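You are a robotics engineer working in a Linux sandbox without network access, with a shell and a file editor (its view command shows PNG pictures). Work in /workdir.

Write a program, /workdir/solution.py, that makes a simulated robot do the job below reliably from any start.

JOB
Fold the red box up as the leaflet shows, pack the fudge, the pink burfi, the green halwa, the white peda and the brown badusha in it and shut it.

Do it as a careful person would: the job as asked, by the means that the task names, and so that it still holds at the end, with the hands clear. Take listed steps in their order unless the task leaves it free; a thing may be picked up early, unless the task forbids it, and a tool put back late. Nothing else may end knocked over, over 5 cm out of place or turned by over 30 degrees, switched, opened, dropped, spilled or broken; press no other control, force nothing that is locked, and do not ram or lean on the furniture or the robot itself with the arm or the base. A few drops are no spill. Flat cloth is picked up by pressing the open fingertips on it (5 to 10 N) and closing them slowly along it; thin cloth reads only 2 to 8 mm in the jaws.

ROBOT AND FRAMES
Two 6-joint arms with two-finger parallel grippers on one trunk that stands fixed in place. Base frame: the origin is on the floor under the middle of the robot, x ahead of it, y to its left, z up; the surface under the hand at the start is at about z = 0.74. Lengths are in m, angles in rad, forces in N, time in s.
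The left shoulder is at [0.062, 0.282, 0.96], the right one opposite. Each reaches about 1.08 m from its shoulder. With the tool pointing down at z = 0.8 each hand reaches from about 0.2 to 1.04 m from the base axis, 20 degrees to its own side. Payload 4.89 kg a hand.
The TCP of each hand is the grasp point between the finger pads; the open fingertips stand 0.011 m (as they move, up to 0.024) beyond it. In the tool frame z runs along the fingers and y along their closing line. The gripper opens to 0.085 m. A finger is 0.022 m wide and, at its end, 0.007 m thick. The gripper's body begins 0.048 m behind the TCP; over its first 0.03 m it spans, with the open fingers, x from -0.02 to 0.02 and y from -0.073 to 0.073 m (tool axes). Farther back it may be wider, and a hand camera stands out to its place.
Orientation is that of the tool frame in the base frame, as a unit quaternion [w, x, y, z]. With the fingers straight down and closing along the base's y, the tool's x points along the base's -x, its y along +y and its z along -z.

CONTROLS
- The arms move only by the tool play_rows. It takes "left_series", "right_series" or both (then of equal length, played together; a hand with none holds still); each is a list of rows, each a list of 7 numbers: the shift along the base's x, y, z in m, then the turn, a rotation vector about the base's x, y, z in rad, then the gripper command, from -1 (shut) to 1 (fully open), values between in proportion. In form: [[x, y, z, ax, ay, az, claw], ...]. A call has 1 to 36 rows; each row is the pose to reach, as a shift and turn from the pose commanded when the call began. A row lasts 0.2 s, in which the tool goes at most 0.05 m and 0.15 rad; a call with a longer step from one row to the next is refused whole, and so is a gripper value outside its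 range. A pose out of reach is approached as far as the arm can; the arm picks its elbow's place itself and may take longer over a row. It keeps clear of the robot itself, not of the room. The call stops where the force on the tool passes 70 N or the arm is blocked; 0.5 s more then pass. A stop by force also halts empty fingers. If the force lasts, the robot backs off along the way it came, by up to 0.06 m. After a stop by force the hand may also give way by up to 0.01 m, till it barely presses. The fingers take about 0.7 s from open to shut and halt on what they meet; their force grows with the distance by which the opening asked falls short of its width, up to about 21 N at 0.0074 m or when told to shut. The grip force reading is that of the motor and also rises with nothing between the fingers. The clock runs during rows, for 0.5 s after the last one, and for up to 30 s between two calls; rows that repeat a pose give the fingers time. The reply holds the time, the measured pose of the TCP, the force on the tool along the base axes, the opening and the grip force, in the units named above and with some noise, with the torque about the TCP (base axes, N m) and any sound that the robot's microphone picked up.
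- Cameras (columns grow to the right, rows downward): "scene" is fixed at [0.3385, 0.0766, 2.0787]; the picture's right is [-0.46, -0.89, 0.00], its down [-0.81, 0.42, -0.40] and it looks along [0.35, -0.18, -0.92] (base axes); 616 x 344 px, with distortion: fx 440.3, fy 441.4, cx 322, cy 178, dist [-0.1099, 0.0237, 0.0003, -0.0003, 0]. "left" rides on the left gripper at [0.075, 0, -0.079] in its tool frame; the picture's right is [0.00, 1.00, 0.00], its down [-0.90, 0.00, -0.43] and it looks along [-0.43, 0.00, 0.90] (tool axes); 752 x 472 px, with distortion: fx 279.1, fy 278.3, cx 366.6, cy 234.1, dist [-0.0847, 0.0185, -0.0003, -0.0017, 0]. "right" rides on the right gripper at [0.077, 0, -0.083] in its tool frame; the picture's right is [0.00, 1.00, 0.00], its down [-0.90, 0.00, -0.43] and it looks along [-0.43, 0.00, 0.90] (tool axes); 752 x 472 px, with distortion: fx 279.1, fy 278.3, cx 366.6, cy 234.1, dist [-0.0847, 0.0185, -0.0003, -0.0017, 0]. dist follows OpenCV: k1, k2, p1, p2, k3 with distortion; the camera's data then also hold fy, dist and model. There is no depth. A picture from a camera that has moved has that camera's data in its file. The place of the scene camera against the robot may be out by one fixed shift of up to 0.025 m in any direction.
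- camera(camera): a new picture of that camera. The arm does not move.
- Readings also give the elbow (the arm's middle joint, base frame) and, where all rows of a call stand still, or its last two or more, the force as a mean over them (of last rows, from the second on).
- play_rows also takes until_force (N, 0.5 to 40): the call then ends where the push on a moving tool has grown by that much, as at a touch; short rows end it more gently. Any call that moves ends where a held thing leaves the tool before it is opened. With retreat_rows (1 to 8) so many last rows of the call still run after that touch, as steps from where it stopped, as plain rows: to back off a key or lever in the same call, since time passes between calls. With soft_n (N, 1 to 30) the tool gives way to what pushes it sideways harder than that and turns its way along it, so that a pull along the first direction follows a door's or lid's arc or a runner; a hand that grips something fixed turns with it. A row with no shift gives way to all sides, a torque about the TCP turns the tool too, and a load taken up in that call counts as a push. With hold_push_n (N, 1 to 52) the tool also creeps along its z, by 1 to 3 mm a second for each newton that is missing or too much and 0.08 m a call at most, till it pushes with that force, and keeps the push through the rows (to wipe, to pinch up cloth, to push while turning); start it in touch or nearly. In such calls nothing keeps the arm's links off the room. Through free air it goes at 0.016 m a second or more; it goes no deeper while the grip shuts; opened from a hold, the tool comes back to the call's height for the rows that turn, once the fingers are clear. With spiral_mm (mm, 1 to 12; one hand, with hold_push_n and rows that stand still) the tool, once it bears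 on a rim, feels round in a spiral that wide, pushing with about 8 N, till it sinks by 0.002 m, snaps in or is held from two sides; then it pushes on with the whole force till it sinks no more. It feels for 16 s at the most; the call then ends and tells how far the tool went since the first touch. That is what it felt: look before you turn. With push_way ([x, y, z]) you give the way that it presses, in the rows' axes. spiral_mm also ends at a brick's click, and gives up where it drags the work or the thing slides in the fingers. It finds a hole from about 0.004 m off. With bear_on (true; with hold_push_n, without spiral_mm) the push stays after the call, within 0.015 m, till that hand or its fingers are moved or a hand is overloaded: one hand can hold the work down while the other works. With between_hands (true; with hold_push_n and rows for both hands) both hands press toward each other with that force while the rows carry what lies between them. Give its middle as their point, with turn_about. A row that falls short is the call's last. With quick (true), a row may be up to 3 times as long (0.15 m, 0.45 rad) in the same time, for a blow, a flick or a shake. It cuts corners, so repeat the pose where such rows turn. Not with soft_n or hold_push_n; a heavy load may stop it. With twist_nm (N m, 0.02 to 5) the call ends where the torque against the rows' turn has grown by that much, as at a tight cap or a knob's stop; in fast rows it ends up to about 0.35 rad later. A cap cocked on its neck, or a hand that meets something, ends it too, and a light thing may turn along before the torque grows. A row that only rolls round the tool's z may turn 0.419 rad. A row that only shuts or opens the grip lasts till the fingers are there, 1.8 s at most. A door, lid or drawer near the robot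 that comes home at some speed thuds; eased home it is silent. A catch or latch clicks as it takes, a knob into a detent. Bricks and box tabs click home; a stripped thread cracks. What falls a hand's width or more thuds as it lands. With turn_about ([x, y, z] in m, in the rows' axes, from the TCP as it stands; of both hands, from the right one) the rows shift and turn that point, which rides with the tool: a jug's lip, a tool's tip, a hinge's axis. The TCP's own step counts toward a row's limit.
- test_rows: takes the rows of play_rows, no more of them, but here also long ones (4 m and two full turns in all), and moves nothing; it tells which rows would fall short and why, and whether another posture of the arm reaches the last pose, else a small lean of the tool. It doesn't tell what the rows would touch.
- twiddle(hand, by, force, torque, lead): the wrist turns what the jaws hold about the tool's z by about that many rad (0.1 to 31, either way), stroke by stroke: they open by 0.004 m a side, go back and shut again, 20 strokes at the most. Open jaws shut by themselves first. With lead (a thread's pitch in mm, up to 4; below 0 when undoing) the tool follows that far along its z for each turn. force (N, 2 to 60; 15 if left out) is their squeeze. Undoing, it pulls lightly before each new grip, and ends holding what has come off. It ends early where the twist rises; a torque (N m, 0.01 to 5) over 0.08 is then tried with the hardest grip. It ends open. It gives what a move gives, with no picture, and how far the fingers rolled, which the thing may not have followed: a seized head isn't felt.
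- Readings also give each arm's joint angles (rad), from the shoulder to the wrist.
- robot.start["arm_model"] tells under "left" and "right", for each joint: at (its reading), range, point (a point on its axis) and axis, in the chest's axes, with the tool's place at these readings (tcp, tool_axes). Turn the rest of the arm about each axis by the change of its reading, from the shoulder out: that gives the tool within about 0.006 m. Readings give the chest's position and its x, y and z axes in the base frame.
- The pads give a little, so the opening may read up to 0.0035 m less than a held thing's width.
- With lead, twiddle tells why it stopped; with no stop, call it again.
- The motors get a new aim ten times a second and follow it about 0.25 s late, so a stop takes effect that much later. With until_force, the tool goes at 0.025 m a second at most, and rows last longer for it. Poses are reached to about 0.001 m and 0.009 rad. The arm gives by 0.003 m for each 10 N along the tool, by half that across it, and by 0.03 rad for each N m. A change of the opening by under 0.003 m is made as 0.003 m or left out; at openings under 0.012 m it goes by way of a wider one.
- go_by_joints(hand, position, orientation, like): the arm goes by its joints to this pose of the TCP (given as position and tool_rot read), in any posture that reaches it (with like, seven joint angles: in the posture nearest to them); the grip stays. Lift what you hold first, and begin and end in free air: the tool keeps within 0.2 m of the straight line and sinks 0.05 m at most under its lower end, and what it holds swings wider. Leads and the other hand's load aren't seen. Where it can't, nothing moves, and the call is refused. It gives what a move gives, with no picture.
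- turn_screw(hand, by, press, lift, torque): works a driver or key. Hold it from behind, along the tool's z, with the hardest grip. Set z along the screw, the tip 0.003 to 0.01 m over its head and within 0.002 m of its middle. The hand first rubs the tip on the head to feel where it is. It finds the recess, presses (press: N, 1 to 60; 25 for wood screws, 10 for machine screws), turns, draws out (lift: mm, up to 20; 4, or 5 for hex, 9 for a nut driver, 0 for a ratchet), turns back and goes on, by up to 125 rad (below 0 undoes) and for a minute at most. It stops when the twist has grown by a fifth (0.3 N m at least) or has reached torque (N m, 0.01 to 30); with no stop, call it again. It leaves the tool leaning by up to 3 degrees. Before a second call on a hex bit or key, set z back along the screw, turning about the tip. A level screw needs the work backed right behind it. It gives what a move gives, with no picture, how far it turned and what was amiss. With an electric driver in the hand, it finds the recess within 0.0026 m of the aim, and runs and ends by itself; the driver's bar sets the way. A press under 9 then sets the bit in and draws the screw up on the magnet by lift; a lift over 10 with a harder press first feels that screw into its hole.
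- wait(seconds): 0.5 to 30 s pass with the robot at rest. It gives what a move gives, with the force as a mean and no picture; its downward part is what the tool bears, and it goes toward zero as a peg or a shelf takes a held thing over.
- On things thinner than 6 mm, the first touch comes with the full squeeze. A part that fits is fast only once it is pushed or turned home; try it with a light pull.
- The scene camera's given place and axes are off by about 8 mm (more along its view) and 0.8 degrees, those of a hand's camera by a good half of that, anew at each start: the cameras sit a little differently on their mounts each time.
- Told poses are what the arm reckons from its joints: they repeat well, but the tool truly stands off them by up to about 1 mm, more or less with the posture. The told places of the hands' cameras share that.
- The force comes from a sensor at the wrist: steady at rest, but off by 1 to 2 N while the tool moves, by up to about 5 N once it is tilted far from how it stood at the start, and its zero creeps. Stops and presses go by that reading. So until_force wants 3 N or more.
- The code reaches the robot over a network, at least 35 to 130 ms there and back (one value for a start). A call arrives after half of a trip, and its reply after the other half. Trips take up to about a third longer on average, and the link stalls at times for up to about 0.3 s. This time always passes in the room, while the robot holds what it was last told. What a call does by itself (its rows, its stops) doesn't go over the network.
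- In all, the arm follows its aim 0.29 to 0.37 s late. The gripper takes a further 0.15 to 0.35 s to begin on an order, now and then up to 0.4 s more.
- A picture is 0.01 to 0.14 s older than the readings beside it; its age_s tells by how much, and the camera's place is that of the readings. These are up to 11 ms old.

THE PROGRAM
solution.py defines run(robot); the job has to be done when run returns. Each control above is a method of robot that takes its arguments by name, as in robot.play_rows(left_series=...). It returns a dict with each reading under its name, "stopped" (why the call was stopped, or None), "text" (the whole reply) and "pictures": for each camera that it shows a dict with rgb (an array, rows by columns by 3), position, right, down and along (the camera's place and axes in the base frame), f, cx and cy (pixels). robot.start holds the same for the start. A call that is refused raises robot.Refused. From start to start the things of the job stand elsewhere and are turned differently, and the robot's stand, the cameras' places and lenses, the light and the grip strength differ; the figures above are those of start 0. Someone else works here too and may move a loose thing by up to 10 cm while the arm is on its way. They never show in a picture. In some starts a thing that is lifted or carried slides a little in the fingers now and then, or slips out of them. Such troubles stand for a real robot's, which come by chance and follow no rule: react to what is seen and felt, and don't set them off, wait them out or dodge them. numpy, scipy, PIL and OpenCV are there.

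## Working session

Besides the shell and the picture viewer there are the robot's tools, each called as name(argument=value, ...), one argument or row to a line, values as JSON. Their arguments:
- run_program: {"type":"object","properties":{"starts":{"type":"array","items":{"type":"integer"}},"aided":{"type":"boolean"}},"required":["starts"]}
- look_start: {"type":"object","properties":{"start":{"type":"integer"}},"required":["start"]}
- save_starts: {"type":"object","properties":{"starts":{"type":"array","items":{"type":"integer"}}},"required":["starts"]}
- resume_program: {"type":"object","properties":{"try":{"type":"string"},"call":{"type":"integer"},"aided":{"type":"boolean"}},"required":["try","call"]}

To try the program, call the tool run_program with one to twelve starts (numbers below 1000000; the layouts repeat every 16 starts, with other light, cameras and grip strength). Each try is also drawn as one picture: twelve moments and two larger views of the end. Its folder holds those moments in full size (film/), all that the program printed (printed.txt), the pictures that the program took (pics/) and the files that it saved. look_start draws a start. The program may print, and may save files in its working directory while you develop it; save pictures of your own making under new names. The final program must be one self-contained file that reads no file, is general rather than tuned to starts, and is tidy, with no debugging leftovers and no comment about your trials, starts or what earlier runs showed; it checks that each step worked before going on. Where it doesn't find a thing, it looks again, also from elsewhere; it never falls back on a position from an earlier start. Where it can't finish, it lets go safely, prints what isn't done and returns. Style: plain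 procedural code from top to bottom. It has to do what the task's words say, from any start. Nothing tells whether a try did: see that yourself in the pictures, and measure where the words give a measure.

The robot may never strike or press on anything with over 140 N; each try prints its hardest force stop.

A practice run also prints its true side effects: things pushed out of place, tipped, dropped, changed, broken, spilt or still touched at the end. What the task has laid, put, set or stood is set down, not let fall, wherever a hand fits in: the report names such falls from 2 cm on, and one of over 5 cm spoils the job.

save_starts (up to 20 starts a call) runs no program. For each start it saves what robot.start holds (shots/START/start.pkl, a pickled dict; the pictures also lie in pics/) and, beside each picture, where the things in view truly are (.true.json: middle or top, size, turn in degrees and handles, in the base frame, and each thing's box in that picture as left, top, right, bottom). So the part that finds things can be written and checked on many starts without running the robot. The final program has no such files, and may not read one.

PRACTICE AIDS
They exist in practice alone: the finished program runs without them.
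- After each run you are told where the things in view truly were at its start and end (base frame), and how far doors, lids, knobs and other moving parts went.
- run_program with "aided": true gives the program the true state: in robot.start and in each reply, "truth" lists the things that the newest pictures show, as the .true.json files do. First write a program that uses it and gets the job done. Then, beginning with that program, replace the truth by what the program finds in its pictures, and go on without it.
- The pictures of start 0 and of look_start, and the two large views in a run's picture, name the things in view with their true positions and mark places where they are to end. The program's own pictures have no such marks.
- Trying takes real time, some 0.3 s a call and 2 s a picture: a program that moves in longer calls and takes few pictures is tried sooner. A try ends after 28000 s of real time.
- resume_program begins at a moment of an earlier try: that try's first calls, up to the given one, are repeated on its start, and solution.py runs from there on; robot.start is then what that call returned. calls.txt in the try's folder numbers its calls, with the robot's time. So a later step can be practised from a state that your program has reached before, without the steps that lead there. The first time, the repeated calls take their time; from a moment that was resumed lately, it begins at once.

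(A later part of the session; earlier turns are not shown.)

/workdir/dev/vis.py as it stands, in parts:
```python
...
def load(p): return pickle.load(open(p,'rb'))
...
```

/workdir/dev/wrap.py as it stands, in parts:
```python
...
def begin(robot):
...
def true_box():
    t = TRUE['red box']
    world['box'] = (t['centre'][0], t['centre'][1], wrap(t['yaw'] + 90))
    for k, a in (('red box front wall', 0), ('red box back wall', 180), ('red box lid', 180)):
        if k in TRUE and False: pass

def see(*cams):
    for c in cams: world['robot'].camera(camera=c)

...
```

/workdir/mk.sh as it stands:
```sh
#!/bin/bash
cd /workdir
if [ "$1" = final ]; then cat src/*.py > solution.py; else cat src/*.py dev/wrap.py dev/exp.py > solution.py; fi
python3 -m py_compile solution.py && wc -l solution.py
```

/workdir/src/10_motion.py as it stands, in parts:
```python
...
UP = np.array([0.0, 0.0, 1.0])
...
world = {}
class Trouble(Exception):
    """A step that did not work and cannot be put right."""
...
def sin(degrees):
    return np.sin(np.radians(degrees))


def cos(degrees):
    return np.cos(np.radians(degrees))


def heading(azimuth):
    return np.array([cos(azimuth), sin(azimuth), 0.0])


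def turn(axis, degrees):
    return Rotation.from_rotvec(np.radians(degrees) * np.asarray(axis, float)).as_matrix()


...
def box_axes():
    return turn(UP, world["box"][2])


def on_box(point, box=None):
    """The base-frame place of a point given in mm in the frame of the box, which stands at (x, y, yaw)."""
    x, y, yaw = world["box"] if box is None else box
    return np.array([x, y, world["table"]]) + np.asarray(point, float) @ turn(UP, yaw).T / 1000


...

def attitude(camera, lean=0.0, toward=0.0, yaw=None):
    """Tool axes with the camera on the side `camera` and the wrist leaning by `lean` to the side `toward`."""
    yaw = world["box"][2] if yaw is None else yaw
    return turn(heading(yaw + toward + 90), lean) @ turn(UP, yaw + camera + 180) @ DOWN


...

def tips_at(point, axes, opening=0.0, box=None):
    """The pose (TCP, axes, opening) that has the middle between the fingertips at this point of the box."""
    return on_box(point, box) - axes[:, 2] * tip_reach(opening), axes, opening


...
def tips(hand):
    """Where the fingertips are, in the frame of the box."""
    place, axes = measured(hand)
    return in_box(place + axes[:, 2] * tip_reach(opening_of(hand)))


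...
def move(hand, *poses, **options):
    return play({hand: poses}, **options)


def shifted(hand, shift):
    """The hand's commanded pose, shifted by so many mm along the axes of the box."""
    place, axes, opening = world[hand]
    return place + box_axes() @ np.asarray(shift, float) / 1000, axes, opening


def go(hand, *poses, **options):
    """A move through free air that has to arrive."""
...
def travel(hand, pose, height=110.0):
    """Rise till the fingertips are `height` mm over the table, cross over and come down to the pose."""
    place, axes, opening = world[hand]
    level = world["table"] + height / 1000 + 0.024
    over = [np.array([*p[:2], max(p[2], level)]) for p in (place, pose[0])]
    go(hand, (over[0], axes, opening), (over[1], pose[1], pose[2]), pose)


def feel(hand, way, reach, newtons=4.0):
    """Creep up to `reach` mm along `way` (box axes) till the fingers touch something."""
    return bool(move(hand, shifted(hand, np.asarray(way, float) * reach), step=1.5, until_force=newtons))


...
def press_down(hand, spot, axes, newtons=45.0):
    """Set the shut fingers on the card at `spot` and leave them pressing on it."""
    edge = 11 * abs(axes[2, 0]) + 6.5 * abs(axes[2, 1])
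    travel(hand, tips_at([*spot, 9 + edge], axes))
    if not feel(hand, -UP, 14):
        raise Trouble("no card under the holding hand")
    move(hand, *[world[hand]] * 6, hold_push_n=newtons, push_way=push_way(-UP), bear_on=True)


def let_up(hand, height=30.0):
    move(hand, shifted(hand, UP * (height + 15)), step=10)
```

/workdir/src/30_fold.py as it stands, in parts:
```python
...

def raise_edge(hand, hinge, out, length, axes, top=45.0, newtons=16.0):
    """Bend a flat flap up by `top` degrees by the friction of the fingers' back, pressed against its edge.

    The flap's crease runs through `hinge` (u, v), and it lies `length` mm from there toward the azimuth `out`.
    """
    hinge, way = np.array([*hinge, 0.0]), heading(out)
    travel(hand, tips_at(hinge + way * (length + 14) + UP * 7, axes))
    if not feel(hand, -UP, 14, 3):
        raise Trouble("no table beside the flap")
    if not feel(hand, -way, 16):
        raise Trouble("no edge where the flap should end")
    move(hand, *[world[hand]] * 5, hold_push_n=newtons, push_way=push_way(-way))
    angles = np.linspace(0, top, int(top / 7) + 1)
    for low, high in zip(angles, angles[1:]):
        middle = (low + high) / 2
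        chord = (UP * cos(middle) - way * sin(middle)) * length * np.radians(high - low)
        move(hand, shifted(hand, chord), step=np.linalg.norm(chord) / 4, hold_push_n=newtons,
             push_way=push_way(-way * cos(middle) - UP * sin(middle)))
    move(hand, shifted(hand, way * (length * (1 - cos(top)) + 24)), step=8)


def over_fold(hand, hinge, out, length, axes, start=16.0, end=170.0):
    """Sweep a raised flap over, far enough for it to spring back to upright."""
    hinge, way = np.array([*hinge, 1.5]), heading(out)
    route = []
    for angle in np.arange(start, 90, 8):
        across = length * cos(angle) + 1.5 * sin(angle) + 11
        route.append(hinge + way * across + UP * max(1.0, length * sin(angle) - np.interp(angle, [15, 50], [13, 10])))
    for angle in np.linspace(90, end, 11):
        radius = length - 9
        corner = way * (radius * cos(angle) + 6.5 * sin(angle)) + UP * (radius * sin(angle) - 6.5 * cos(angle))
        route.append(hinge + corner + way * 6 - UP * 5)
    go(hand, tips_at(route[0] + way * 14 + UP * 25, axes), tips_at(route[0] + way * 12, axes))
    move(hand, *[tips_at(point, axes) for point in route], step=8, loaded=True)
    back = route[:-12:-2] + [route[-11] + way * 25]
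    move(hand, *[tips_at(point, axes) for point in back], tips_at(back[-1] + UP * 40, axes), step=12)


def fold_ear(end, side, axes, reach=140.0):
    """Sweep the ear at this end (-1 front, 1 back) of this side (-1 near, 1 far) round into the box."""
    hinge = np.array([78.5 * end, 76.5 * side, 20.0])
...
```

View /workdir/v/scenes0.png

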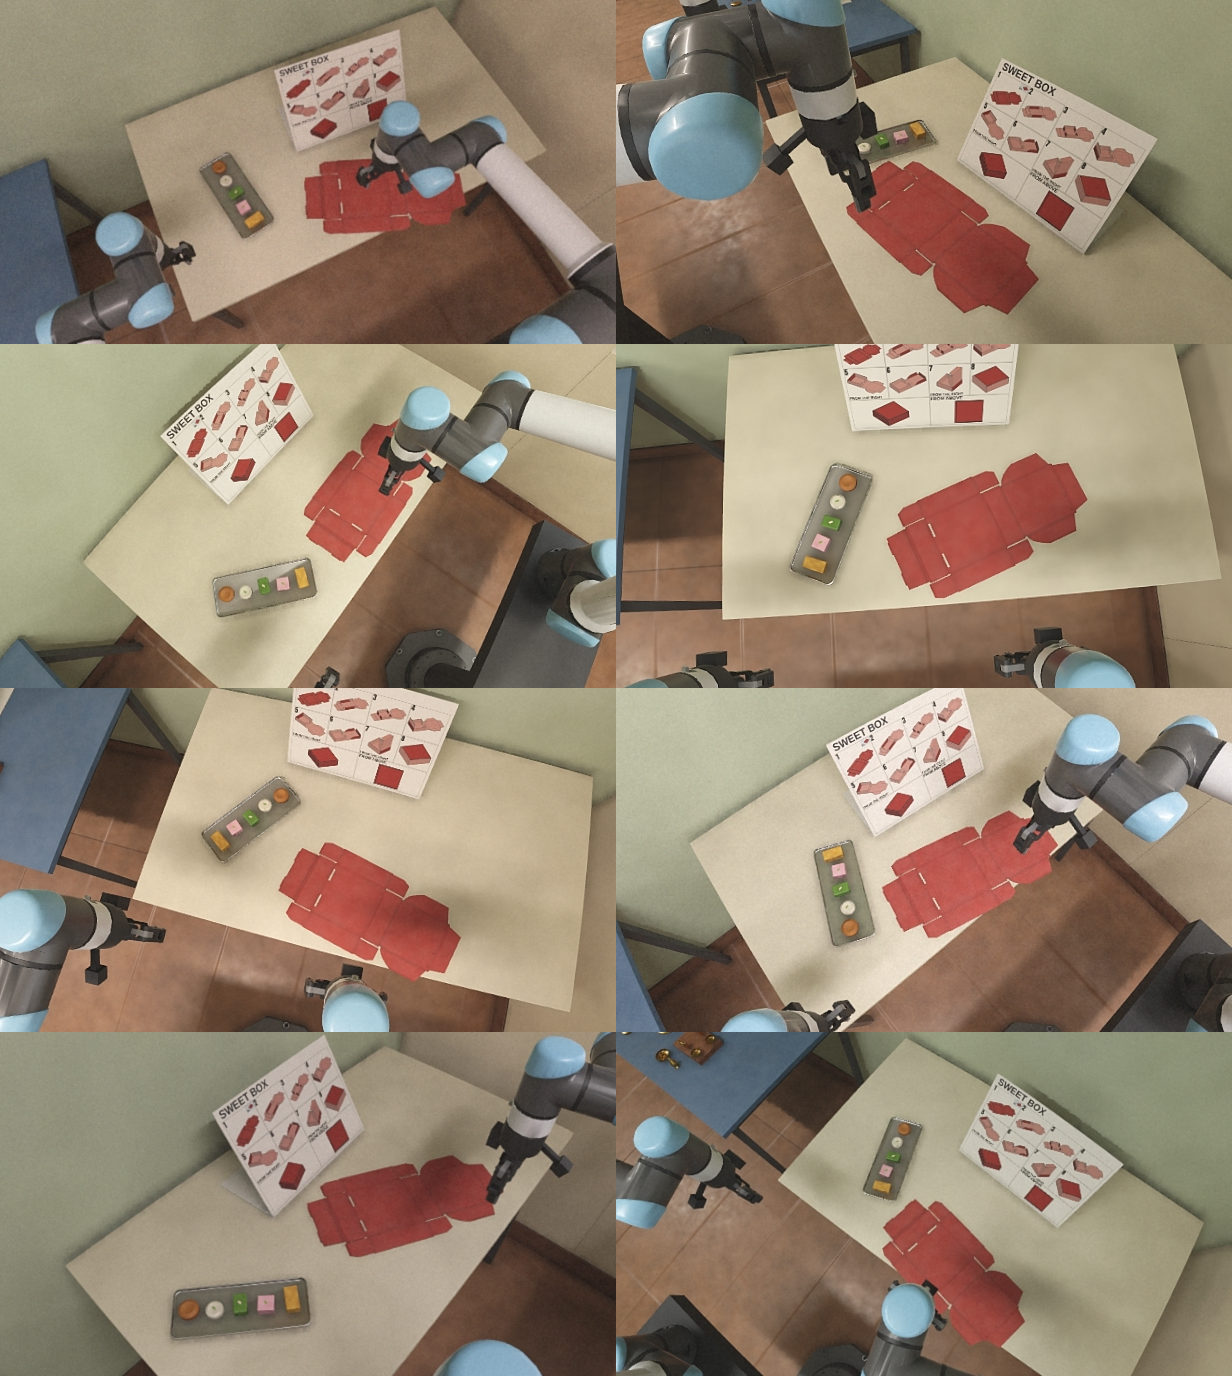

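```bash
cd /workdir
python3 - <<'E'
import re
s=open('src/30_fold.py').read()
a=s.index('def raise_edge'); 
s=s[:a]+'''def raise_edge(hand, hinge, out, length, axes, top=45.0, newtons=16.0):
    """Bend a flat flap up by `top` degrees by the friction of the fingers' back, pressed against its edge.

    The flap's crease runs through `hinge` (u, v), and it lies `length` mm from there toward the azimuth `out`.
    """
    hinge, way = np.array([*hinge, 0.0]), heading(out)
    travel(hand, tips_at(hinge + way * (length + 14) + UP * (6 + tip_drop(axes)), axes))
    if not feel(hand, -UP, 14, 3):
        raise Trouble("no table beside the flap")
    if not feel(hand, -way, 16, 3):
        raise Trouble("no edge where the flap should end")
    move(hand, *[world[hand]] * 4, hold_push_n=newtons, push_way=push_way(-way))
    angles = np.linspace(0, top, int(top / 10) + 2)
    for low, high in zip(angles, angles[1:]):
        middle = (low + high) / 2
        chord = (UP * cos(middle) - way * sin(middle)) * length * np.radians(high - low)
        move(hand, shifted(hand, chord), step=np.linalg.norm(chord) / 4, hold_push_n=newtons,
             push_way=push_way(-way * cos(middle) - UP * sin(middle)))
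    move(hand, shifted(hand, way * (length * (1 - cos(top)) + 20)), step=8)


def over_fold(hand, hinge, out, length, axes, end):
    """Sweep a raised flap over with the narrow side of the fingers, so far that it springs back to upright."""
    hinge, way = np.array([*hinge, 1.5]), heading(out)
    outside = hinge + way * (length + 23)
    go(hand, tips_at(outside + UP * 30, axes), tips_at(outside + UP * 1.5, axes))
    if not feel(hand, -way, 28, 3):
        raise Trouble("the flap did not come up")
    nudge_box(way * ((tips(hand) - hinge) @ way - 11 - length * cos(20)))
    route = []
    for angle in np.arange(20, 90, 7):
        across = length * cos(angle) + 11 - np.interp(angle, [20, 60], [2.0, -1.0])
        route.append(hinge + way * across + UP * max(1.5, length * sin(angle) - np.interp(angle, [20, 50], [15, 10])))
    for angle in np.linspace(90, end, 11):
        radius = length - 9
        corner = way * (radius * cos(angle) + 6.5 * sin(angle)) + UP * (radius * sin(angle) - 6.5 * cos(angle))
        route.append(hinge + corner + way * 6 - UP * 5)
    move(hand, *[tips_at(point, axes) for point in route], step=8, loaded=True)
    back = route[:-12:-2] + [route[-11] + way * 25]
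    move(hand, *[tips_at(point, axes) for point in back], tips_at(back[-1] + UP * 40, axes), step=12)


def fold_ear(end, side, axes, reach=145.0):
    """Sweep the ear at this end (-1 front, 1 back) of this side (-1 near, 1 far) round into the box."""
    hinge = np.array([78.5 * end, 76.5 * side, 20.0])
    route = [hinge + 40 * np.array([end * cos(angle), -side * sin(angle), 0]) for angle in np.linspace(-85, reach, 17)]
    travel("right", tips_at(route[0], axes), 85)
    move("right", *[tips_at(point, axes) for point in route], step=10, loaded=True)
    back = route[-2:7:-2]
    move("right", *[tips_at(point, axes) for point in back], tips_at(back[-1] + UP * 55, axes), step=15)


def fold_sides():
    press_down("left", (-50, 0), attitude(-90, 35, 200))
    for side in (-1, 1):
        raise_edge("right", (10, 76.5 * side), 90 * side, 51, attitude(0))
        over_fold("right", (55, 76.5 * side), 90 * side, 51, attitude(-90), 158)


def fold_ears():
    for side in (-1, 1):
        fold_ear(1, side, attitude(-90))
    for side in (1, -1):
        let_up("left")
        press_down("left", (-170, -45 * side), attitude(-90, 25, 195), 35)
        fold_ear(-1, side, attitude(0))
    let_up("left")


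def rolling_axes(lean):
    """The left hand over the front wall: its jaws lie across the wall, and it leans by `lean` to the front."""
    return turn(box_axes()[:, 1], -lean) @ attitude(-90, 24, -90)


def rolling_pose(u, z, lean, opening):
    """The pose that has the inner corner of the finger on the box's side at (u, z)."""
    axes = rolling_axes(lean)
    across = np.array([cos(lean), 0, sin(lean)])
    return tips_at(np.array([u, 0, z + tip_drop(rolling_axes(0))]) - across * opening / 2, axes, opening)


def roll_front():
    """Stand the front wall up, roll the inner wall over the ears and pinch it home."""
    route = []
    for angle, lean, opening in ((4, 30, 0), (15, 30, 0), (30, 30, 0), (45, 30, 0), (60, 25, 10), (75, 20, 25), (90, 15, 40)):
        backing = np.array([13 * cos(lean) - 6.5 * sin(lean), 13 * sin(lean) + 6.5 * cos(lean)])
        u, z = np.array([-81.9 - 88 * cos(angle), 4 + 88 * sin(angle)]) - backing
        route.append(rolling_pose(u, max(z, 4), lean, opening))
    for u, z, lean, opening in ((-80, 82, 15, 42), (-66, 79, 18, 44), (-54, 72, 22, 44), (-46, 63, 25, 44)):
        route.append(rolling_pose(u, z, lean, opening))
    for angle in np.linspace(0, 90, 10):
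        u, z = -75 + 31 * cos(angle) + 1.5 * sin(angle), 52.4 - 31 * sin(angle) + 1.5 * cos(angle)
        lean = np.interp(angle, [0, 60], [25, 0])
        route.append(rolling_pose(u, z, lean, (u + 84) / cos(lean)))
    return route
'''
open('src/30_fold.py','w').write(s)
s=open('src/10_motion.py').read()
s=s.replace('''def tips_at(''','''def tip_drop(axes):
    """How far, in mm, the lowest corner of the shut fingertips lies under their middle when the tool leans."""
    return 6 * abs(axes[2, 0]) + 6.5 * abs(axes[2, 1]) + 5 * (1 - np.sqrt(1 - axes[2, 0] ** 2))


def tips_at(''')
s=s.replace('''def attitude(''','''def nudge_box(shift):
    world["box"] = (*on_box(shift)[:2], world["box"][2])


def attitude(''')
s=s.replace('''    edge = 11 * abs(axes[2, 0]) + 6.5 * abs(axes[2, 1])
    travel(hand, tips_at([*spot, 9 + edge], axes))''','''    travel(hand, tips_at([*spot, 9 + tip_drop(axes)], axes))''')
open('src/10_motion.py','w').write(s)
E
cat > dev/exp.py <<'E'

def run(robot):
    begin(robot); true_box()
    fold_sides()
    see('right'); true_box(); angles()
    fold_ears()
    go('right', tips_at([30, 40, 220], attitude(-90))); see('right'); angles()
E
./mk.sh
```

```text
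394 solution.py
```

resume_program(
  try="017_start3",
  call=8,
  aided=true,
)

```text
start 3: the program ran to its end; ended at 178 s after 59 calls; force stops 0; side effects: none; picture: runs/018_start3/film.png
truly, at the start (base frame, m): red box middle [0.792, -0.128, 0.741], turned -160.0 degrees; fudge middle [0.74, 0.254, 0.755], turned -111.0 degrees; red box inside top [0.793, -0.13, 0.743], turned -160.0 degrees; pink burfi middle [0.794, 0.237, 0.754], turned -118.0 degrees; green halwa middle [0.843, 0.208, 0.754], turned -112.0 degrees; white peda middle [0.896, 0.191, 0.753], turned -114.0 degrees; brown badusha middle [0.945, 0.163, 0.754], turned -114.0 degrees; red box right side middle [0.696, -0.163, 0.741], turned to -0.0 degrees (shut 90.0, open 0.0); red box right front ear middle [0.659, -0.062, 0.741], turned to -0.0 degrees (shut 90.0, open 0.0); red box right back ear middle [0.733, -0.263, 0.741], turned to 0.0 degrees (shut 90.0, open 0.0); red box front wall middle [0.755, -0.027, 0.741], turned to -0.0 degrees (shut 90.0, open 0.0); red box wall top middle [0.745, 0.0, 0.741], turned to -0.0 degrees (shut 90.0, open 0.0)
truly, at the end (base frame, m): red box middle [0.791, -0.196, 0.742], turned -174.0 degrees; fudge middle [0.74, 0.254, 0.755], turned -111.0 degrees; red box inside top [0.791, -0.198, 0.743], turned -174.0 degrees; pink burfi middle [0.794, 0.237, 0.754], turned -118.0 degrees; green halwa middle [0.843, 0.208, 0.754], turned -112.0 degrees; white peda middle [0.896, 0.191, 0.753], turned -114.0 degrees; brown badusha middle [0.945, 0.163, 0.754], turned -114.0 degrees; red box inner wall middle [0.775, -0.032, 0.742], turned to 0.0 degrees (shut 90.0, open 0.0); red box wall top middle [0.778,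 -0.061, 0.742], turned to -0.0 degrees (shut 90.0, open 0.0); red box left front ear middle [0.842, -0.108, 0.776], turned to 80.4 degrees (shut 90.0, open 0.0); red box front wall middle [0.78, -0.089, 0.742], turned to -0.0 degrees (shut 90.0, open 0.0); red box right front ear middle [0.725, -0.119, 0.775], turned to 79.1 degrees (shut 90.0, open 0.0); red box left side middle [0.877, -0.188, 0.765], turned to 67.8 degrees (shut 90.0, open 0.0); red box left back ear middle [0.859, -0.273, 0.776], turned to 79.4 degrees (shut 90.0, open 0.0); red box right side middle [0.706, -0.205, 0.766], turned to 69.5 degrees (shut 90.0, open 0.0); steel sweet tray middle [0.845, 0.211, 0.745], turned -114.0 degrees
truly, parts that move: red box right side turns from 90 (shut) to 0 (open) degrees: -0 at the start, -0 to 147 on the way, 69.5 at the end; red box right front ear turns from 90 (shut) to 0 (open) degrees: -0 at the start, -26.5 to 154.4 on the way, 79.1 at the end; red box right back ear turns from 90 (shut) to 0 (open) degrees: 0 at the start, -26.4 to 157.9 on the way, 81.1 at the end; red box front wall turns from 90 (shut) to 0 (open) degrees: -0 at the start, -0.1 to 0.2 on the way, -0 at the end; red box wall top turns from 90 (shut) to 0 (open) degrees: -0 at the start, -0.1 to 0.1 on the way, -0 at the end; red box inner wall turns from 90 (shut) to 0 (open) degrees: 0 at the start, 0 to 0.1 on the way, 0 at the end; red box left front ear turns from 90 (shut) to 0 (open) degrees: -0 at the start, -22.5 to 156.9 on the way, 80.4 at the end; red box left side turns from 90 (shut) to 0 (open) degrees: -0 at the start, -0 to 145.6 on the way, 67.8 at the end
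{'FW': 0, 'WT': 0, 'IW': 0, 'RFE': -14, 'LFE': -10, 'RS': 76, 'LS': 75, 'BW': 0, 'RBE': -14, 'LBE': -10}
{'FW': 0, 'WT': 0, 'IW': 0, 'RFE': 79, 'LFE': 80, 'RS': 70, 'LS': 68, 'BW': 0, 'RBE': 81, 'LBE': 79, 'LID': 0}
```

```bash
cd /workdir && ./lg
```

```text
1 t23 travel<press_down l(-49.9 0.6 14.0) F(-1.9 -0.0 1.9) box=(0 0 2 y0 t0) 
2 t25 feel<press_down l(-49.8 0.3 7.4) F(-1.3 -0.3 3.6) STOP 8 (left hand): touch
3 t27 press_down<fold_sides l(-49.9 0.4 5.6) F(-6.8 -8.3 44.9) box=(0 0 1 y0 t0) 
4 t32 travel<raise_edge r(10.4 -141.4 6.1) F(-0.0 -0.5 0.3) 
5 t34 feel<raise_edge r(11.0 -141.5 0.0) F(0.1 -0.3 1.2) box=(0 1 1 y0 t0) STOP 7 (right hand): touch
6 t36 feel<raise_edge r(10.9 -133.0 0.0) F(0.3 -1.7 0.1) STOP 8 (right hand): touch
7 t38 raise_edge<fold_sides r(11.2 -130.9 0.1) F(1.8 -12.3 3.6) 
8 t39 raise_edge<fold_sides r(12.1 -128.3 6.4) F(4.4 -13.2 -0.9) box=(-1 3 1 y0 t0) RS=7 
9 t41 raise_edge<fold_sides r(12.0 -125.3 13.1) F(5.6 -12.1 -1.7) box=(-1 5 1 y1 t0) RS=14 
10 t42 raise_edge<fold_sides r(12.0 -121.4 21.3) F(4.5 -16.0 2.3) RS=24 
11 t44 raise_edge<fold_sides r(12.1 -116.8 28.9) F(4.6 -16.0 5.9) RS=35 
12 t46 raise_edge<fold_sides r(12.1 -110.2 37.0) F(4.1 -13.6 7.8) RS=46 
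13 t47 raise_edge<fold_sides r(10.5 -141.0 35.2) F(0.1 0.4 -0.1) RS=19 
14 t51 over_fold<fold_sides r(54.8 -150.9 2.7) F(-0.0 -0.1 0.2) 
15 t55 feel<over_fold r(54.6 -130.0 2.2) F(0.5 -2.4 0.4) STOP 17 (right hand): touch
16 t60 over_fold<fold_sides r(55.4 -49.3 24.9) F(1.9 -15.3 13.6) box=(-0 2 1 y2 t0) RBE=-26 RS=147 RFE=-26 
17 t63 over_fold<fold_sides r(54.6 -114.0 79.4) F(-0.0 -0.3 0.0) RFE=-14 RS=76 RBE=-14 
18 t67 travel<raise_edge r(9.5 140.9 6.5) F(0.1 -0.2 0.4) 
19 t69 feel<raise_edge r(10.1 141.8 -0.2) F(0.4 -0.7 0.9) STOP 8 (right hand): touch
20 t71 feel<raise_edge r(9.9 136.0 0.6) F(0.4 0.5 0.0) LS=1 STOP 7 (right hand): touch
21 t73 raise_edge<fold_sides r(10.8 133.6 1.1) F(1.4 12.3 -0.3) 
22 t74 raise_edge<fold_sides r(11.6 131.5 8.9) F(1.8 13.9 -1.2) box=(-0 1 1 y1 t0) LS=10 
23 t76 raise_edge<fold_sides r(12.1 128.5 17.2) F(4.0 13.4 -0.1) box=(-1 -0 1 y1 t0) LS=20 
24 t78 raise_edge<fold_sides r(12.2 124.2 25.8) F(4.2 14.1 2.6) LS=31 
25 t79 raise_edge<fold_sides r(12.6 119.1 32.7) F(4.3 12.9 5.3) LS=41 
26 t81 raise_edge<fold_sides r(12.6 112.4 39.0) F(4.8 12.6 8.7) LS=51 
27 t83 raise_edge<fold_sides r(10.7 142.2 33.3) F(0.2 -0.6 -0.1) LS=22 
28 t86 over_fold<fold_sides r(54.6 150.9 3.4) F(-0.0 -0.4 0.4) 
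29 t89 feel<over_fold r(54.8 135.7 3.5) F(-0.3 0.0 0.1) LS=23 STOP 13 (right hand): touch
30 t94 over_fold<fold_sides r(55.7 51.4 26.0) F(2.4 13.9 11.5) box=(0 -3 1 y0 t0) LBE=-22 LS=146 LFE=-22 
31 t98 over_fold<fold_sides r(54.3 113.5 78.3) F(0.2 -0.2 -0.5) LBE=-10 LS=75 LFE=-10 
32 t0 see CAM right 
33 t100 travel<fold_ear r(82.2 -116.4 18.7) F(-0.1 -0.2 0.3) box=(0 0 1 y0 t0) 
34 t101 travel<fold_ear r(81.3 -116.2 20.8) F(-0.0 -0.3 0.3) 
35 t109 fold_ear<fold_ears r(45.5 -53.4 20.9) F(1.0 0.4 0.5) box=(0 1 1 y0 t0) RBE=158 RS=72 
36 t112 fold_ear<fold_ears r(106.9 -48.5 75.8) F(-0.1 -0.4 -0.3) RBE=81 
37 t114 travel<fold_ear r(81.4 116.1 21.4) F(-0.1 -0.6 0.5) 
38 t115 travel<fold_ear r(82.4 116.4 19.5) F(0.1 -0.3 0.4) 
39 t122 fold_ear<fold_ears r(45.7 53.2 19.2) F(0.5 -1.2 0.6) LBE=155 LS=70 
40 t125 fold_ear<fold_ears r(107.3 48.5 74.4) F(-0.2 -0.3 -0.3) LBE=79 
41 t127 let_up<fold_ears l(-50.0 -2.9 23.9) F(-1.7 -0.8 1.3) box=(-1 -1 2 y1 t0) 
42 t130 travel<press_down l(-170.5 -44.8 13.4) F(-1.4 -0.5 1.3) 
43 t132 feel<press_down l(-170.6 -44.7 5.8) F(-0.3 -0.4 3.1) STOP 8 (left hand): touch
44 t134 press_down<fold_ears l(-170.5 -44.7 4.1) F(-4.8 -9.2 35.5) 
45 t138 travel<fold_ear r(-81.5 116.6 19.6) F(-0.1 -0.4 0.6) 
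46 t145 fold_ear<fold_ears r(-45.1 53.3 18.7) F(0.1 -1.1 0.5) box=(-0 -1 2 y1 t0) LFE=157 LS=68 
47 t148 fold_ear<fold_ears r(-106.9 48.7 74.1) F(0.2 -0.2 -0.2) LFE=80 
48 t150 let_up<fold_ears l(-170.3 -44.8 30.8) F(-1.7 -0.3 0.9) box=(-1 -1 2 y1 t0) 
49 t153 travel<press_down l(-169.6 45.4 13.6) F(-0.8 -0.2 1.7) 
50 t154 travel<press_down l(-170.1 45.0 11.9) F(-0.6 -0.4 1.4) 
51 t156 feel<press_down l(-170.2 45.1 5.9) F(-1.0 0.2 3.1) STOP 8 (left hand): touch
52 t158 press_down<fold_ears l(-170.0 45.2 4.3) F(-4.6 -8.1 34.1) 
53 t160 travel<fold_ear r(-81.5 -115.7 19.3) F(0.1 -0.3 0.6) 
54 t168 fold_ear<fold_ears r(-45.3 -53.1 18.9) F(-0.5 0.5 0.0) RFE=154 RS=70 
55 t171 fold_ear<fold_ears r(-107.0 -48.9 73.6) F(0.5 -0.1 -0.1) RFE=79 
56 t172 let_up<fold_ears l(-170.4 44.7 31.0) F(-1.3 -0.3 0.6) 
57 t176  r(29.4 41.1 219.9) F(0.2 -0.3 -0.3) 
58 t177  r(30.2 39.8 220.0) F(-0.0 -0.1 0.0) 
59 t0 see CAM right 
```

```bash
cd /workdir && cat > dev/exp.py <<'E'

def run(robot):
    begin(robot); true_box()
    press_down('right', (50, 15), attitude(0, 15, 0))
    raise_edge('left', (-81.9, 0), 180, 106.6, rolling_axes(0), 42, 8)
    route = roll_front()
    go('left', shifted('left', [-30, 0, 0]), tips_at([-225, 0, 12], rolling_axes(30)))
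    see('left'); angles()
    for k, pose in enumerate(route):
        move('left', pose, step=8, loaded=True)
        if k in (6, 10, 14, 20): see('right', 'left')
    angles()
E
./mk.sh
```

```text
399 solution.py
```

resume_program(
  try="018_start3",
  call=67,
  aided=true,
)

```text
start 3: the program ran to its end; ended at 240 s after 45 calls; force stops 0; side effects: wr sweet box is still touched; picture: runs/019_start3/film.png
truly, at the start (base frame, m): red box middle [0.792, -0.128, 0.741], turned -160.0 degrees; fudge middle [0.74, 0.254, 0.755], turned -111.0 degrees; red box inside top [0.793, -0.13, 0.743], turned -160.0 degrees; pink burfi middle [0.794, 0.237, 0.754], turned -118.0 degrees; green halwa middle [0.843, 0.208, 0.754], turned -112.0 degrees; white peda middle [0.896, 0.191, 0.753], turned -114.0 degrees; brown badusha middle [0.945, 0.163, 0.754], turned -114.0 degrees; red box right side middle [0.696, -0.163, 0.741], turned to -0.0 degrees (shut 90.0, open 0.0); red box right front ear middle [0.659, -0.062, 0.741], turned to -0.0 degrees (shut 90.0, open 0.0); red box right back ear middle [0.733, -0.263, 0.741], turned to 0.0 degrees (shut 90.0, open 0.0); red box front wall middle [0.755, -0.027, 0.741], turned to -0.0 degrees (shut 90.0, open 0.0); red box wall top middle [0.745, 0.0, 0.741], turned to -0.0 degrees (shut 90.0, open 0.0)
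truly, at the end (base frame, m): red box middle [0.795, -0.197, 0.741], turned -174.0 degrees; fudge middle [0.74, 0.254, 0.755], turned -111.0 degrees; red box inside top [0.795, -0.199, 0.743], turned -174.0 degrees; pink burfi middle [0.794, 0.237, 0.754], turned -118.0 degrees; green halwa middle [0.843, 0.208, 0.754], turned -112.0 degrees; white peda middle [0.896, 0.191, 0.753], turned -114.0 degrees; brown badusha middle [0.945, 0.163, 0.754], turned -114.0 degrees; red box right front ear middle [0.727, -0.12, 0.775], turned to 79.1 degrees (shut 90.0, open 0.0); red box front wall middle [0.783, -0.091, 0.742], turned to 0.0 degrees (shut 90.0, open 0.0); red box left back ear middle [0.864, -0.273, 0.776], turned to 79.3 degrees (shut 90.0, open 0.0); red box back wall middle [0.807, -0.304, 0.742], turned to 0.0 degrees (shut 90.0, open 0.0); red box wall top middle [0.78, -0.062, 0.742], turned to -0.1 degrees (shut 90.0, open 0.0); red box left front ear middle [0.845, -0.108, 0.776], turned to 80.4 degrees (shut 90.0, open 0.0); red box right back ear middle [0.745, -0.286, 0.775], turned to 81.0 degrees (shut 90.0, open 0.0); red box left side middle [0.88, -0.188, 0.765], turned to 67.8 degrees (shut 90.0, open 0.0); red box inner wall middle [0.777, -0.034, 0.742], turned to 0.1 degrees (shut 90.0, open 0.0)
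truly, parts that move: red box right side turns from 90 (shut) to 0 (open) degrees: -0 at the start, -0 to 147 on the way, 69.5 at the end; red box right front ear turns from 90 (shut) to 0 (open) degrees: -0 at the start, -26.5 to 154.4 on the way, 79.1 at the end; red box right back ear turns from 90 (shut) to 0 (open) degrees: 0 at the start, -26.4 to 157.9 on the way, 81 at the end; red box front wall turns from 90 (shut) to 0 (open) degrees: -0 at the start, -0.1 to 14.1 on the way, 0 at the end; red box wall top turns from 90 (shut) to 0 (open) degrees: -0 at the start, -0.2 to 12 on the way, -0.1 at the end; red box inner wall turns from 90 (shut) to 0 (open) degrees: -0 at the start, -0.2 to 10.9 on the way, 0.1 at the end; red box left front ear turns from 90 (shut) to 0 (open) degrees: 0 at the start, -22.5 to 156.9 on the way, 80.4 at the end; red box left side turns from 90 (shut) to 0 (open) degrees: 0 at the start, 0 to 145.6 on the way, 67.8 at the end
{'IW': 0, 'WT': 0, 'LFE': 80, 'FW': 1, 'RFE': 79, 'LS': 68, 'LBE': 79, 'RS': 70, 'BW': 0, 'RBE': 81}
{'IW': 0, 'WT': 0, 'LFE': 80, 'FW': 0, 'RFE': 79, 'LS': 68, 'LBE': 79, 'RS': 70, 'BW': 0, 'RBE': 81}
```

```bash
cd /workdir && ./lg
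```

```text
1 t182 travel<press_down r(50.1 15.0 10.2) F(0.6 -0.2 -0.7) box=(0 0 2 y0 t0) LBE=79 RBE=81 LS=68 LFE=80 RS=70 
2 t184 feel<press_down r(50.2 15.0 5.7) F(0.6 -0.2 0.1) box=(0 0 1 y0 t0) STOP 7 (right hand): touch
3 t186 press_down r(50.1 15.5 4.9) F(-1.1 -13.9 44.2) 
4 t189 travel<raise_edge l(-203.0 -0.1 9.1) F(-0.6 0.2 1.8) box=(0 1 1 y0 t0) RFE=79 
5 t191 feel<raise_edge l(-202.7 0.2 4.6) F(-0.3 0.3 2.4) box=(0 2 1 y0 t0) STOP 5 (left hand): touch
6 t194 feel<raise_edge l(-193.6 -0.2 4.8) F(-1.2 0.4 1.3) STOP 9 (left hand): touch
7 t195 raise_edge l(-192.7 0.1 4.8) F(-7.0 -0.7 1.7) 
8 t197 raise_edge l(-190.7 0.2 19.9) F(-5.7 0.5 1.3) box=(1 2 1 y0 t0) IW=4 WT=4 FW=4 
9 t198 raise_edge l(-186.0 -0.1 35.8) F(-5.6 1.2 0.8) box=(1 3 1 y0 t0) IW=8 WT=9 FW=9 
10 t200 raise_edge l(-179.3 0.6 50.3) F(-5.0 0.5 1.4) IW=11 WT=12 FW=14 
11 t201 raise_edge l(-168.4 -0.6 61.9) F(-1.0 0.4 0.9) IW=0 WT=0 FW=1 
12 t203 raise_edge l(-154.7 0.2 70.3) F(-0.3 0.1 1.3) 
13 t205 raise_edge l(-201.9 -0.2 71.2) F(0.2 0.3 1.1) 
14 t207  l(-224.3 -0.1 13.3) F(-1.6 0.1 2.2) 
15 t208  l(-224.9 0.2 11.1) F(-1.5 0.3 2.7) 
16 t0 see CAM left 
17 t210  l(-178.5 0.3 8.4) F(-4.6 0.1 7.6) FW=0 
18 t211  l(-174.9 -0.6 16.5) F(-1.8 0.2 1.9) 
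19 t212  l(-166.4 -0.0 38.3) F(-1.5 -0.2 2.1) 
20 t214  l(-152.7 -0.3 55.7) F(-1.9 0.1 2.1) 
21 t215  l(-139.3 -0.4 69.3) F(-1.6 0.4 1.8) w9.9 g0.1 
22 t217  l(-126.6 -0.3 75.7) F(-1.4 0.5 2.0) w24.9 g0.0 
23 t218  l(-113.0 -0.2 80.1) F(-1.0 0.6 1.7) w40.0 g0.1 
24 t0 see CAM right 
25 t0 see CAM left 
26 t220  l(-100.4 -0.3 78.6) F(-1.3 0.4 2.2) w42.9 g0.0 
27 t221  l(-87.3 0.0 73.9) F(-1.3 0.0 2.2) w42.9 g0.0 box=(1 4 1 y0 t0) 
28 t222  l(-74.6 -0.3 65.8) F(-1.3 -0.2 2.0) w42.9 g0.0 
29 t224  l(-66.2 -0.3 56.0) F(-1.8 0.4 2.4) w42.9 g0.0 
30 t0 see CAM right 
31 t0 see CAM left 
32 t225  l(-64.5 -0.5 45.9) F(-1.3 0.8 3.3) w42.9 g0.1 
33 t226  l(-64.5 -0.4 43.2) F(-0.5 -0.1 2.0) w42.9 g0.0 
34 t228  l(-64.5 -0.1 39.8) F(-0.7 -0.2 2.9) w40.0 g0.0 
35 t229  l(-65.9 -0.6 36.3) F(-0.9 0.1 2.3) w36.7 g0.1 
36 t0 see CAM right 
37 t0 see CAM left 
38 t231  l(-67.1 0.2 32.8) F(-0.7 -0.0 2.2) w34.1 g0.1 
39 t233  l(-69.2 -0.0 30.8) F(0.0 0.4 1.5) w29.9 g0.2 
40 t234  l(-71.6 -0.5 28.8) F(-0.5 0.3 1.3) w26.0 g0.1 
41 t236  l(-73.7 -0.4 26.2) F(-0.5 0.1 1.2) w20.9 g0.0 
42 t238  l(-76.2 -0.1 24.0) F(-0.4 0.3 1.3) w16.1 g0.0 
43 t239  l(-79.5 0.1 23.2) F(0.0 0.1 1.6) w10.8 g0.1 
44 t0 see CAM right 
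45 t0 see CAM left 
```

```bash
cd /workdir
cat > dev/exp.py <<'E'

def run(robot):
    begin(robot); true_box()
    press_down('right', (50, 15), attitude(0, 15, 0), 40)
    raise_edge('left', (-137, 0), 180, 51.5, rolling_axes(0), 60, 16)
    route = roll_front()
    go('left', shifted('left', [-20, 0, 0]), tips_at([-220, 0, 12], rolling_axes(30)))
    see('left'); angles()
    for k, pose in enumerate(route):
        move('left', pose, step=8, loaded=True)
        if k in (6, 10, 14, 20): see('right', 'left')
    angles()
E
./mk.sh
```

```text
399 solution.py
```

resume_program(
  try="018_start3",
  call=67,
  aided=true,
)

```text
start 3: the program ran to its end; ended at 241 s after 46 calls; force stops 0; side effects: wr sweet box is still touched; wr sweet box roll is still touched; wr sweet box inner is still touched; picture: runs/020_start3/film.png
truly, at the start (base frame, m): red box middle [0.792, -0.128, 0.741], turned -160.0 degrees; fudge middle [0.74, 0.254, 0.755], turned -111.0 degrees; red box inside top [0.793, -0.13, 0.743], turned -160.0 degrees; pink burfi middle [0.794, 0.237, 0.754], turned -118.0 degrees; green halwa middle [0.843, 0.208, 0.754], turned -112.0 degrees; white peda middle [0.896, 0.191, 0.753], turned -114.0 degrees; brown badusha middle [0.945, 0.163, 0.754], turned -114.0 degrees; red box right side middle [0.696, -0.163, 0.741], turned to -0.0 degrees (shut 90.0, open 0.0); red box right front ear middle [0.659, -0.062, 0.741], turned to -0.0 degrees (shut 90.0, open 0.0); red box right back ear middle [0.733, -0.263, 0.741], turned to 0.0 degrees (shut 90.0, open 0.0); red box front wall middle [0.755, -0.027, 0.741], turned to -0.0 degrees (shut 90.0, open 0.0); red box wall top middle [0.745, 0.0, 0.741],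 turned to -0.0 degrees (shut 90.0, open 0.0)
truly, at the end (base frame, m): red box middle [0.795, -0.198, 0.741], turned -174.0 degrees; fudge middle [0.74, 0.254, 0.755], turned -111.0 degrees; red box inside top [0.795, -0.199, 0.743], turned -174.0 degrees; pink burfi middle [0.794, 0.237, 0.754], turned -118.0 degrees; green halwa middle [0.843, 0.208, 0.754], turned -112.0 degrees; white peda middle [0.896, 0.191, 0.753], turned -114.0 degrees; brown badusha middle [0.945, 0.163, 0.754], turned -114.0 degrees; red box wall top middle [0.787, -0.119, 0.796], turned to 6.0 degrees (shut 90.0, open 0.0); red box inner wall middle [0.789, -0.145, 0.797], turned to 87.3 degrees (shut 90.0, open 0.0); red box left back ear middle [0.857, -0.275, 0.772], turned to 79.4 degrees (shut 90.0, open 0.0); red box front wall middle [0.786, -0.118, 0.767], turned to 92.3 degrees (shut 90.0, open 0.0); red box back wall middle [0.807, -0.304, 0.741], turned to 0.0 degrees (shut 90.0, open 0.0); red box right front ear middle [0.733, -0.138, 0.771], turned to 114.3 degrees (shut 90.0, open 0.0); red box right back ear middle [0.751, -0.286, 0.772], turned to 81.1 degrees (shut 90.0, open 0.0); red box left front ear middle [0.843, -0.127, 0.771], turned to 116.6 degrees (shut 90.0, open 0.0); red box left side middle [0.876, -0.189, 0.767], turned to 79.8 degrees (shut 90.0, open 0.0)
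truly, parts that move: red box right side turns from 90 (shut) to 0 (open) degrees: -0 at the start, -0 to 79.8 on the way, 79.8 at the end; red box right front ear turns from 90 (shut) to 0 (open) degrees: -0 at the start, -0 to 117.8 on the way, 114.3 at the end; red box right back ear turns from 90 (shut) to 0 (open) degrees: 0 at the start, 0 to 81.1 on the way, 81.1 at the end; red box front wall turns from 90 (shut) to 0 (open) degrees: -0 at the start, -0 to 97 on the way, 92.3 at the end; red box wall top turns from 90 (shut) to 0 (open) degrees: -0 at the start, -0 to 14.6 on the way, 6 at the end; red box inner wall turns from 90 (shut) to 0 (open) degrees: 0 at the start, 0 to 87.3 on the way, 87.3 at the end; red box left front ear turns from 90 (shut) to 0 (open) degrees: 80.4 at the start, 80.4 to 120 on the way, 116.6 at the end; red box left side turns from 90 (shut) to 0 (open) degrees: 67.8 at the start, 67.8 to 79.8 on the way, 79.8 at the end
{'IW': 29, 'WT': 0, 'LFE': 80, 'FW': 0, 'RFE': 79, 'LS': 68, 'LBE': 79, 'RS': 70, 'RBE': 81, 'BW': 0, 'LID': 0}
{'IW': 87, 'WT': 6, 'LFE': 117, 'FW': 92, 'RFE': 114, 'LS': 80, 'LBE': 79, 'RS': 80, 'RBE': 81, 'BW': 0, 'LID': 0}
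```

```bash
cd /workdir && ./lg
```

```text
1 t182 travel<press_down r(49.9 14.8 10.5) F(0.6 -0.3 -0.7) box=(0 0 2 y0 t0) LBE=79 RBE=81 LS=68 LFE=80 RS=70 RFE=79 
2 t184 feel<press_down r(50.2 14.6 5.8) F(0.6 -0.5 0.6) box=(0 0 1 y0 t0) STOP 7 (right hand): touch
3 t186 press_down r(50.3 15.2 5.0) F(-1.2 -12.7 40.3) 
4 t189 travel<raise_edge l(-201.9 0.5 9.1) F(-0.5 0.6 2.0) box=(0 1 1 y0 t0) 
5 t191 feel<raise_edge l(-202.4 0.2 4.7) F(0.0 0.0 2.3) STOP 6 (left hand): touch
6 t194 feel<raise_edge l(-193.4 -0.0 4.6) F(-1.4 0.2 2.1) box=(0 2 1 y0 t0) STOP 9 (left hand): touch
7 t195 raise_edge l(-191.8 0.7 4.6) F(-13.5 -0.4 2.3) box=(1 2 1 y0 t0) 
8 t197 raise_edge l(-190.2 0.7 11.8) F(-13.6 -0.4 1.9) box=(2 3 1 y0 t0) IW=4 WT=4 
9 t198 raise_edge l(-186.9 0.8 20.0) F(-12.5 0.1 2.4) IW=9 WT=9 
10 t200 raise_edge l(-183.6 0.6 26.9) F(-14.0 -0.6 4.4) IW=13 WT=13 
11 t202 raise_edge l(-178.6 1.0 35.3) F(-13.2 -1.7 6.3) IW=23 WT=14 
12 t203 raise_edge l(-172.7 0.9 41.7) F(-11.6 -0.6 8.6) box=(3 3 1 y0 t0) IW=34 
13 t205 raise_edge l(-165.1 1.1 47.4) F(-9.1 -0.7 10.5) IW=49 WT=10 
14 t206 raise_edge l(-156.7 1.0 51.1) F(-7.0 -0.9 11.2) IW=63 WT=8 
15 t208 raise_edge l(-200.7 0.7 45.2) F(0.4 0.5 1.1) box=(3 4 1 y0 t0) IW=29 WT=0 
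16 t210  l(-219.6 -0.9 12.0) F(-1.4 -0.1 2.0) 
17 t0 see CAM left 
18 t212  l(-177.9 -0.3 6.4) F(-2.8 -0.2 2.3) box=(2 4 1 y0 t0) IW=32 WT=2 FW=1 
19 t213  l(-174.6 -0.7 17.3) F(-1.5 0.3 2.0) IW=34 WT=3 FW=6 
20 t215  l(-165.6 -0.2 38.3) F(-2.2 0.3 0.9) IW=41 WT=6 FW=12 
21 t216  l(-152.2 -0.7 56.4) F(-2.6 0.2 1.2) IW=47 WT=8 FW=21 
22 t218  l(-139.4 -0.7 69.5) F(-3.2 1.8 2.5) w9.7 g0.0 IW=51 WT=9 FW=33 
23 t219  l(-126.5 -0.7 77.2) F(-2.7 0.8 2.3) w24.4 g0.1 IW=53 WT=10 FW=46 
24 t220  l(-112.6 -0.3 80.9) F(-3.0 1.1 3.3) w40.5 g0.0 IW=54 FW=60 
25 t0 see CAM right FW=61 
26 t0 see CAM left 
27 t222  l(-100.3 -0.8 79.6) F(-2.2 0.7 3.9) w43.1 g0.1 IW=56 FW=69 RFE=81 
28 t224  l(-86.5 -1.0 75.7) F(-2.2 1.3 5.1) w43.1 g0.4 FW=79 RFE=85 LFE=85 
29 t225  l(-73.4 -0.8 69.5) F(-1.9 0.4 6.2) w43.6 g0.9 IW=57 FW=89 RFE=98 LFE=100 
30 t226  l(-64.7 -0.7 62.1) F(-0.3 -0.6 11.3) w44.4 g3.1 IW=59 FW=96 RFE=110 LFE=112 LS=71 RS=72 
31 t0 see CAM right RFE=111 LFE=113 
32 t0 see CAM left IW=60 
33 t227  l(-63.0 -0.7 59.6) F(-3.1 -2.9 21.6) w45.1 g5.7 WT=12 FW=97 RFE=113 LFE=115 LS=72 RS=73 
34 t228  l(-62.9 -0.6 59.8) F(-4.3 -1.7 25.5) w45.5 g6.5 WT=14 RFE=115 LFE=117 LS=73 RS=74 
35 t230  l(-61.9 -0.5 60.1) F(-1.8 -2.7 31.4) w43.6 g8.5 IW=63 RFE=116 LFE=118 LS=74 RS=75 
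36 t232  l(-61.3 -0.4 59.9) F(1.4 -3.7 36.7) w41.6 g10.3 IW=66 FW=96 RFE=117 LFE=119 LS=75 RS=76 
37 t0 see CAM right WT=15 
38 t0 see CAM left 
39 t234  l(-60.5 -0.4 60.3) F(5.0 -3.7 41.0) w38.1 g10.6 WT=14 IW=70 RFE=118 LFE=120 LS=77 RS=77 
40 t236  l(-59.4 -0.6 61.9) F(-2.3 -2.5 6.7) w32.3 g5.2 IW=76 WT=11 FW=95 RFE=117 LFE=119 LS=78 RS=78 STOP 1 (left hand): the held thing left the tool; the commanded pose is now the measured one
41 t237  l(-59.8 -0.3 61.4) F(11.7 -5.7 52.6) w30.4 g12.9 IW=78 WT=12 RFE=118 LFE=120 LS=79 RS=79 
42 t239  l(-60.6 -0.1 61.1) F(17.8 -4.1 54.5) w29.7 g27.0 IW=82 WT=9 FW=94 RFE=117 LFE=119 LS=80 RS=80 
43 t240  l(-61.2 -0.1 60.8) F(21.0 -3.5 56.3) w29.7 g26.8 IW=85 WT=7 RFE=116 
44 t241  l(-62.6 -0.3 60.7) F(24.2 -3.2 56.6) w29.7 g26.9 WT=6 IW=87 FW=93 RFE=115 LFE=117 
45 t0 see CAM right FW=92 RFE=114 
46 t0 see CAM left 
```

```bash
cd /workdir && cat > dev/sheet.py <<'E'
import sys,glob,pickle,cv2,numpy as np
d=sorted(glob.glob('/workdir/runs/*'))[-1] if sys.argv[1]=='-' else '/workdir/runs/'+sys.argv[1]
fs=[f'{d}/c{int(n):03d}.pkl' for n in sys.argv[2:]] or sorted(glob.glob(d+'/c*.pkl'))
ims=[]
for f in fs:
    im=pickle.load(open(f,'rb'))['pic']['rgb'][:,:,::-1].copy()
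    im=cv2.resize(im,(752,472)); cv2.putText(im,f[-8:-4],(5,20),0,.7,(0,255,255),2); ims.append(im)
if len(ims)%2 and len(ims)>1: ims.append(ims[0]*0)
out=np.vstack([np.hstack(ims[i:i+2]) for i in range(0,len(ims),2)])
cv2.imwrite('/workdir/v/a.png',out)
E
python3 dev/sheet.py - 31 32 45 46
```

```text
(no output)
```

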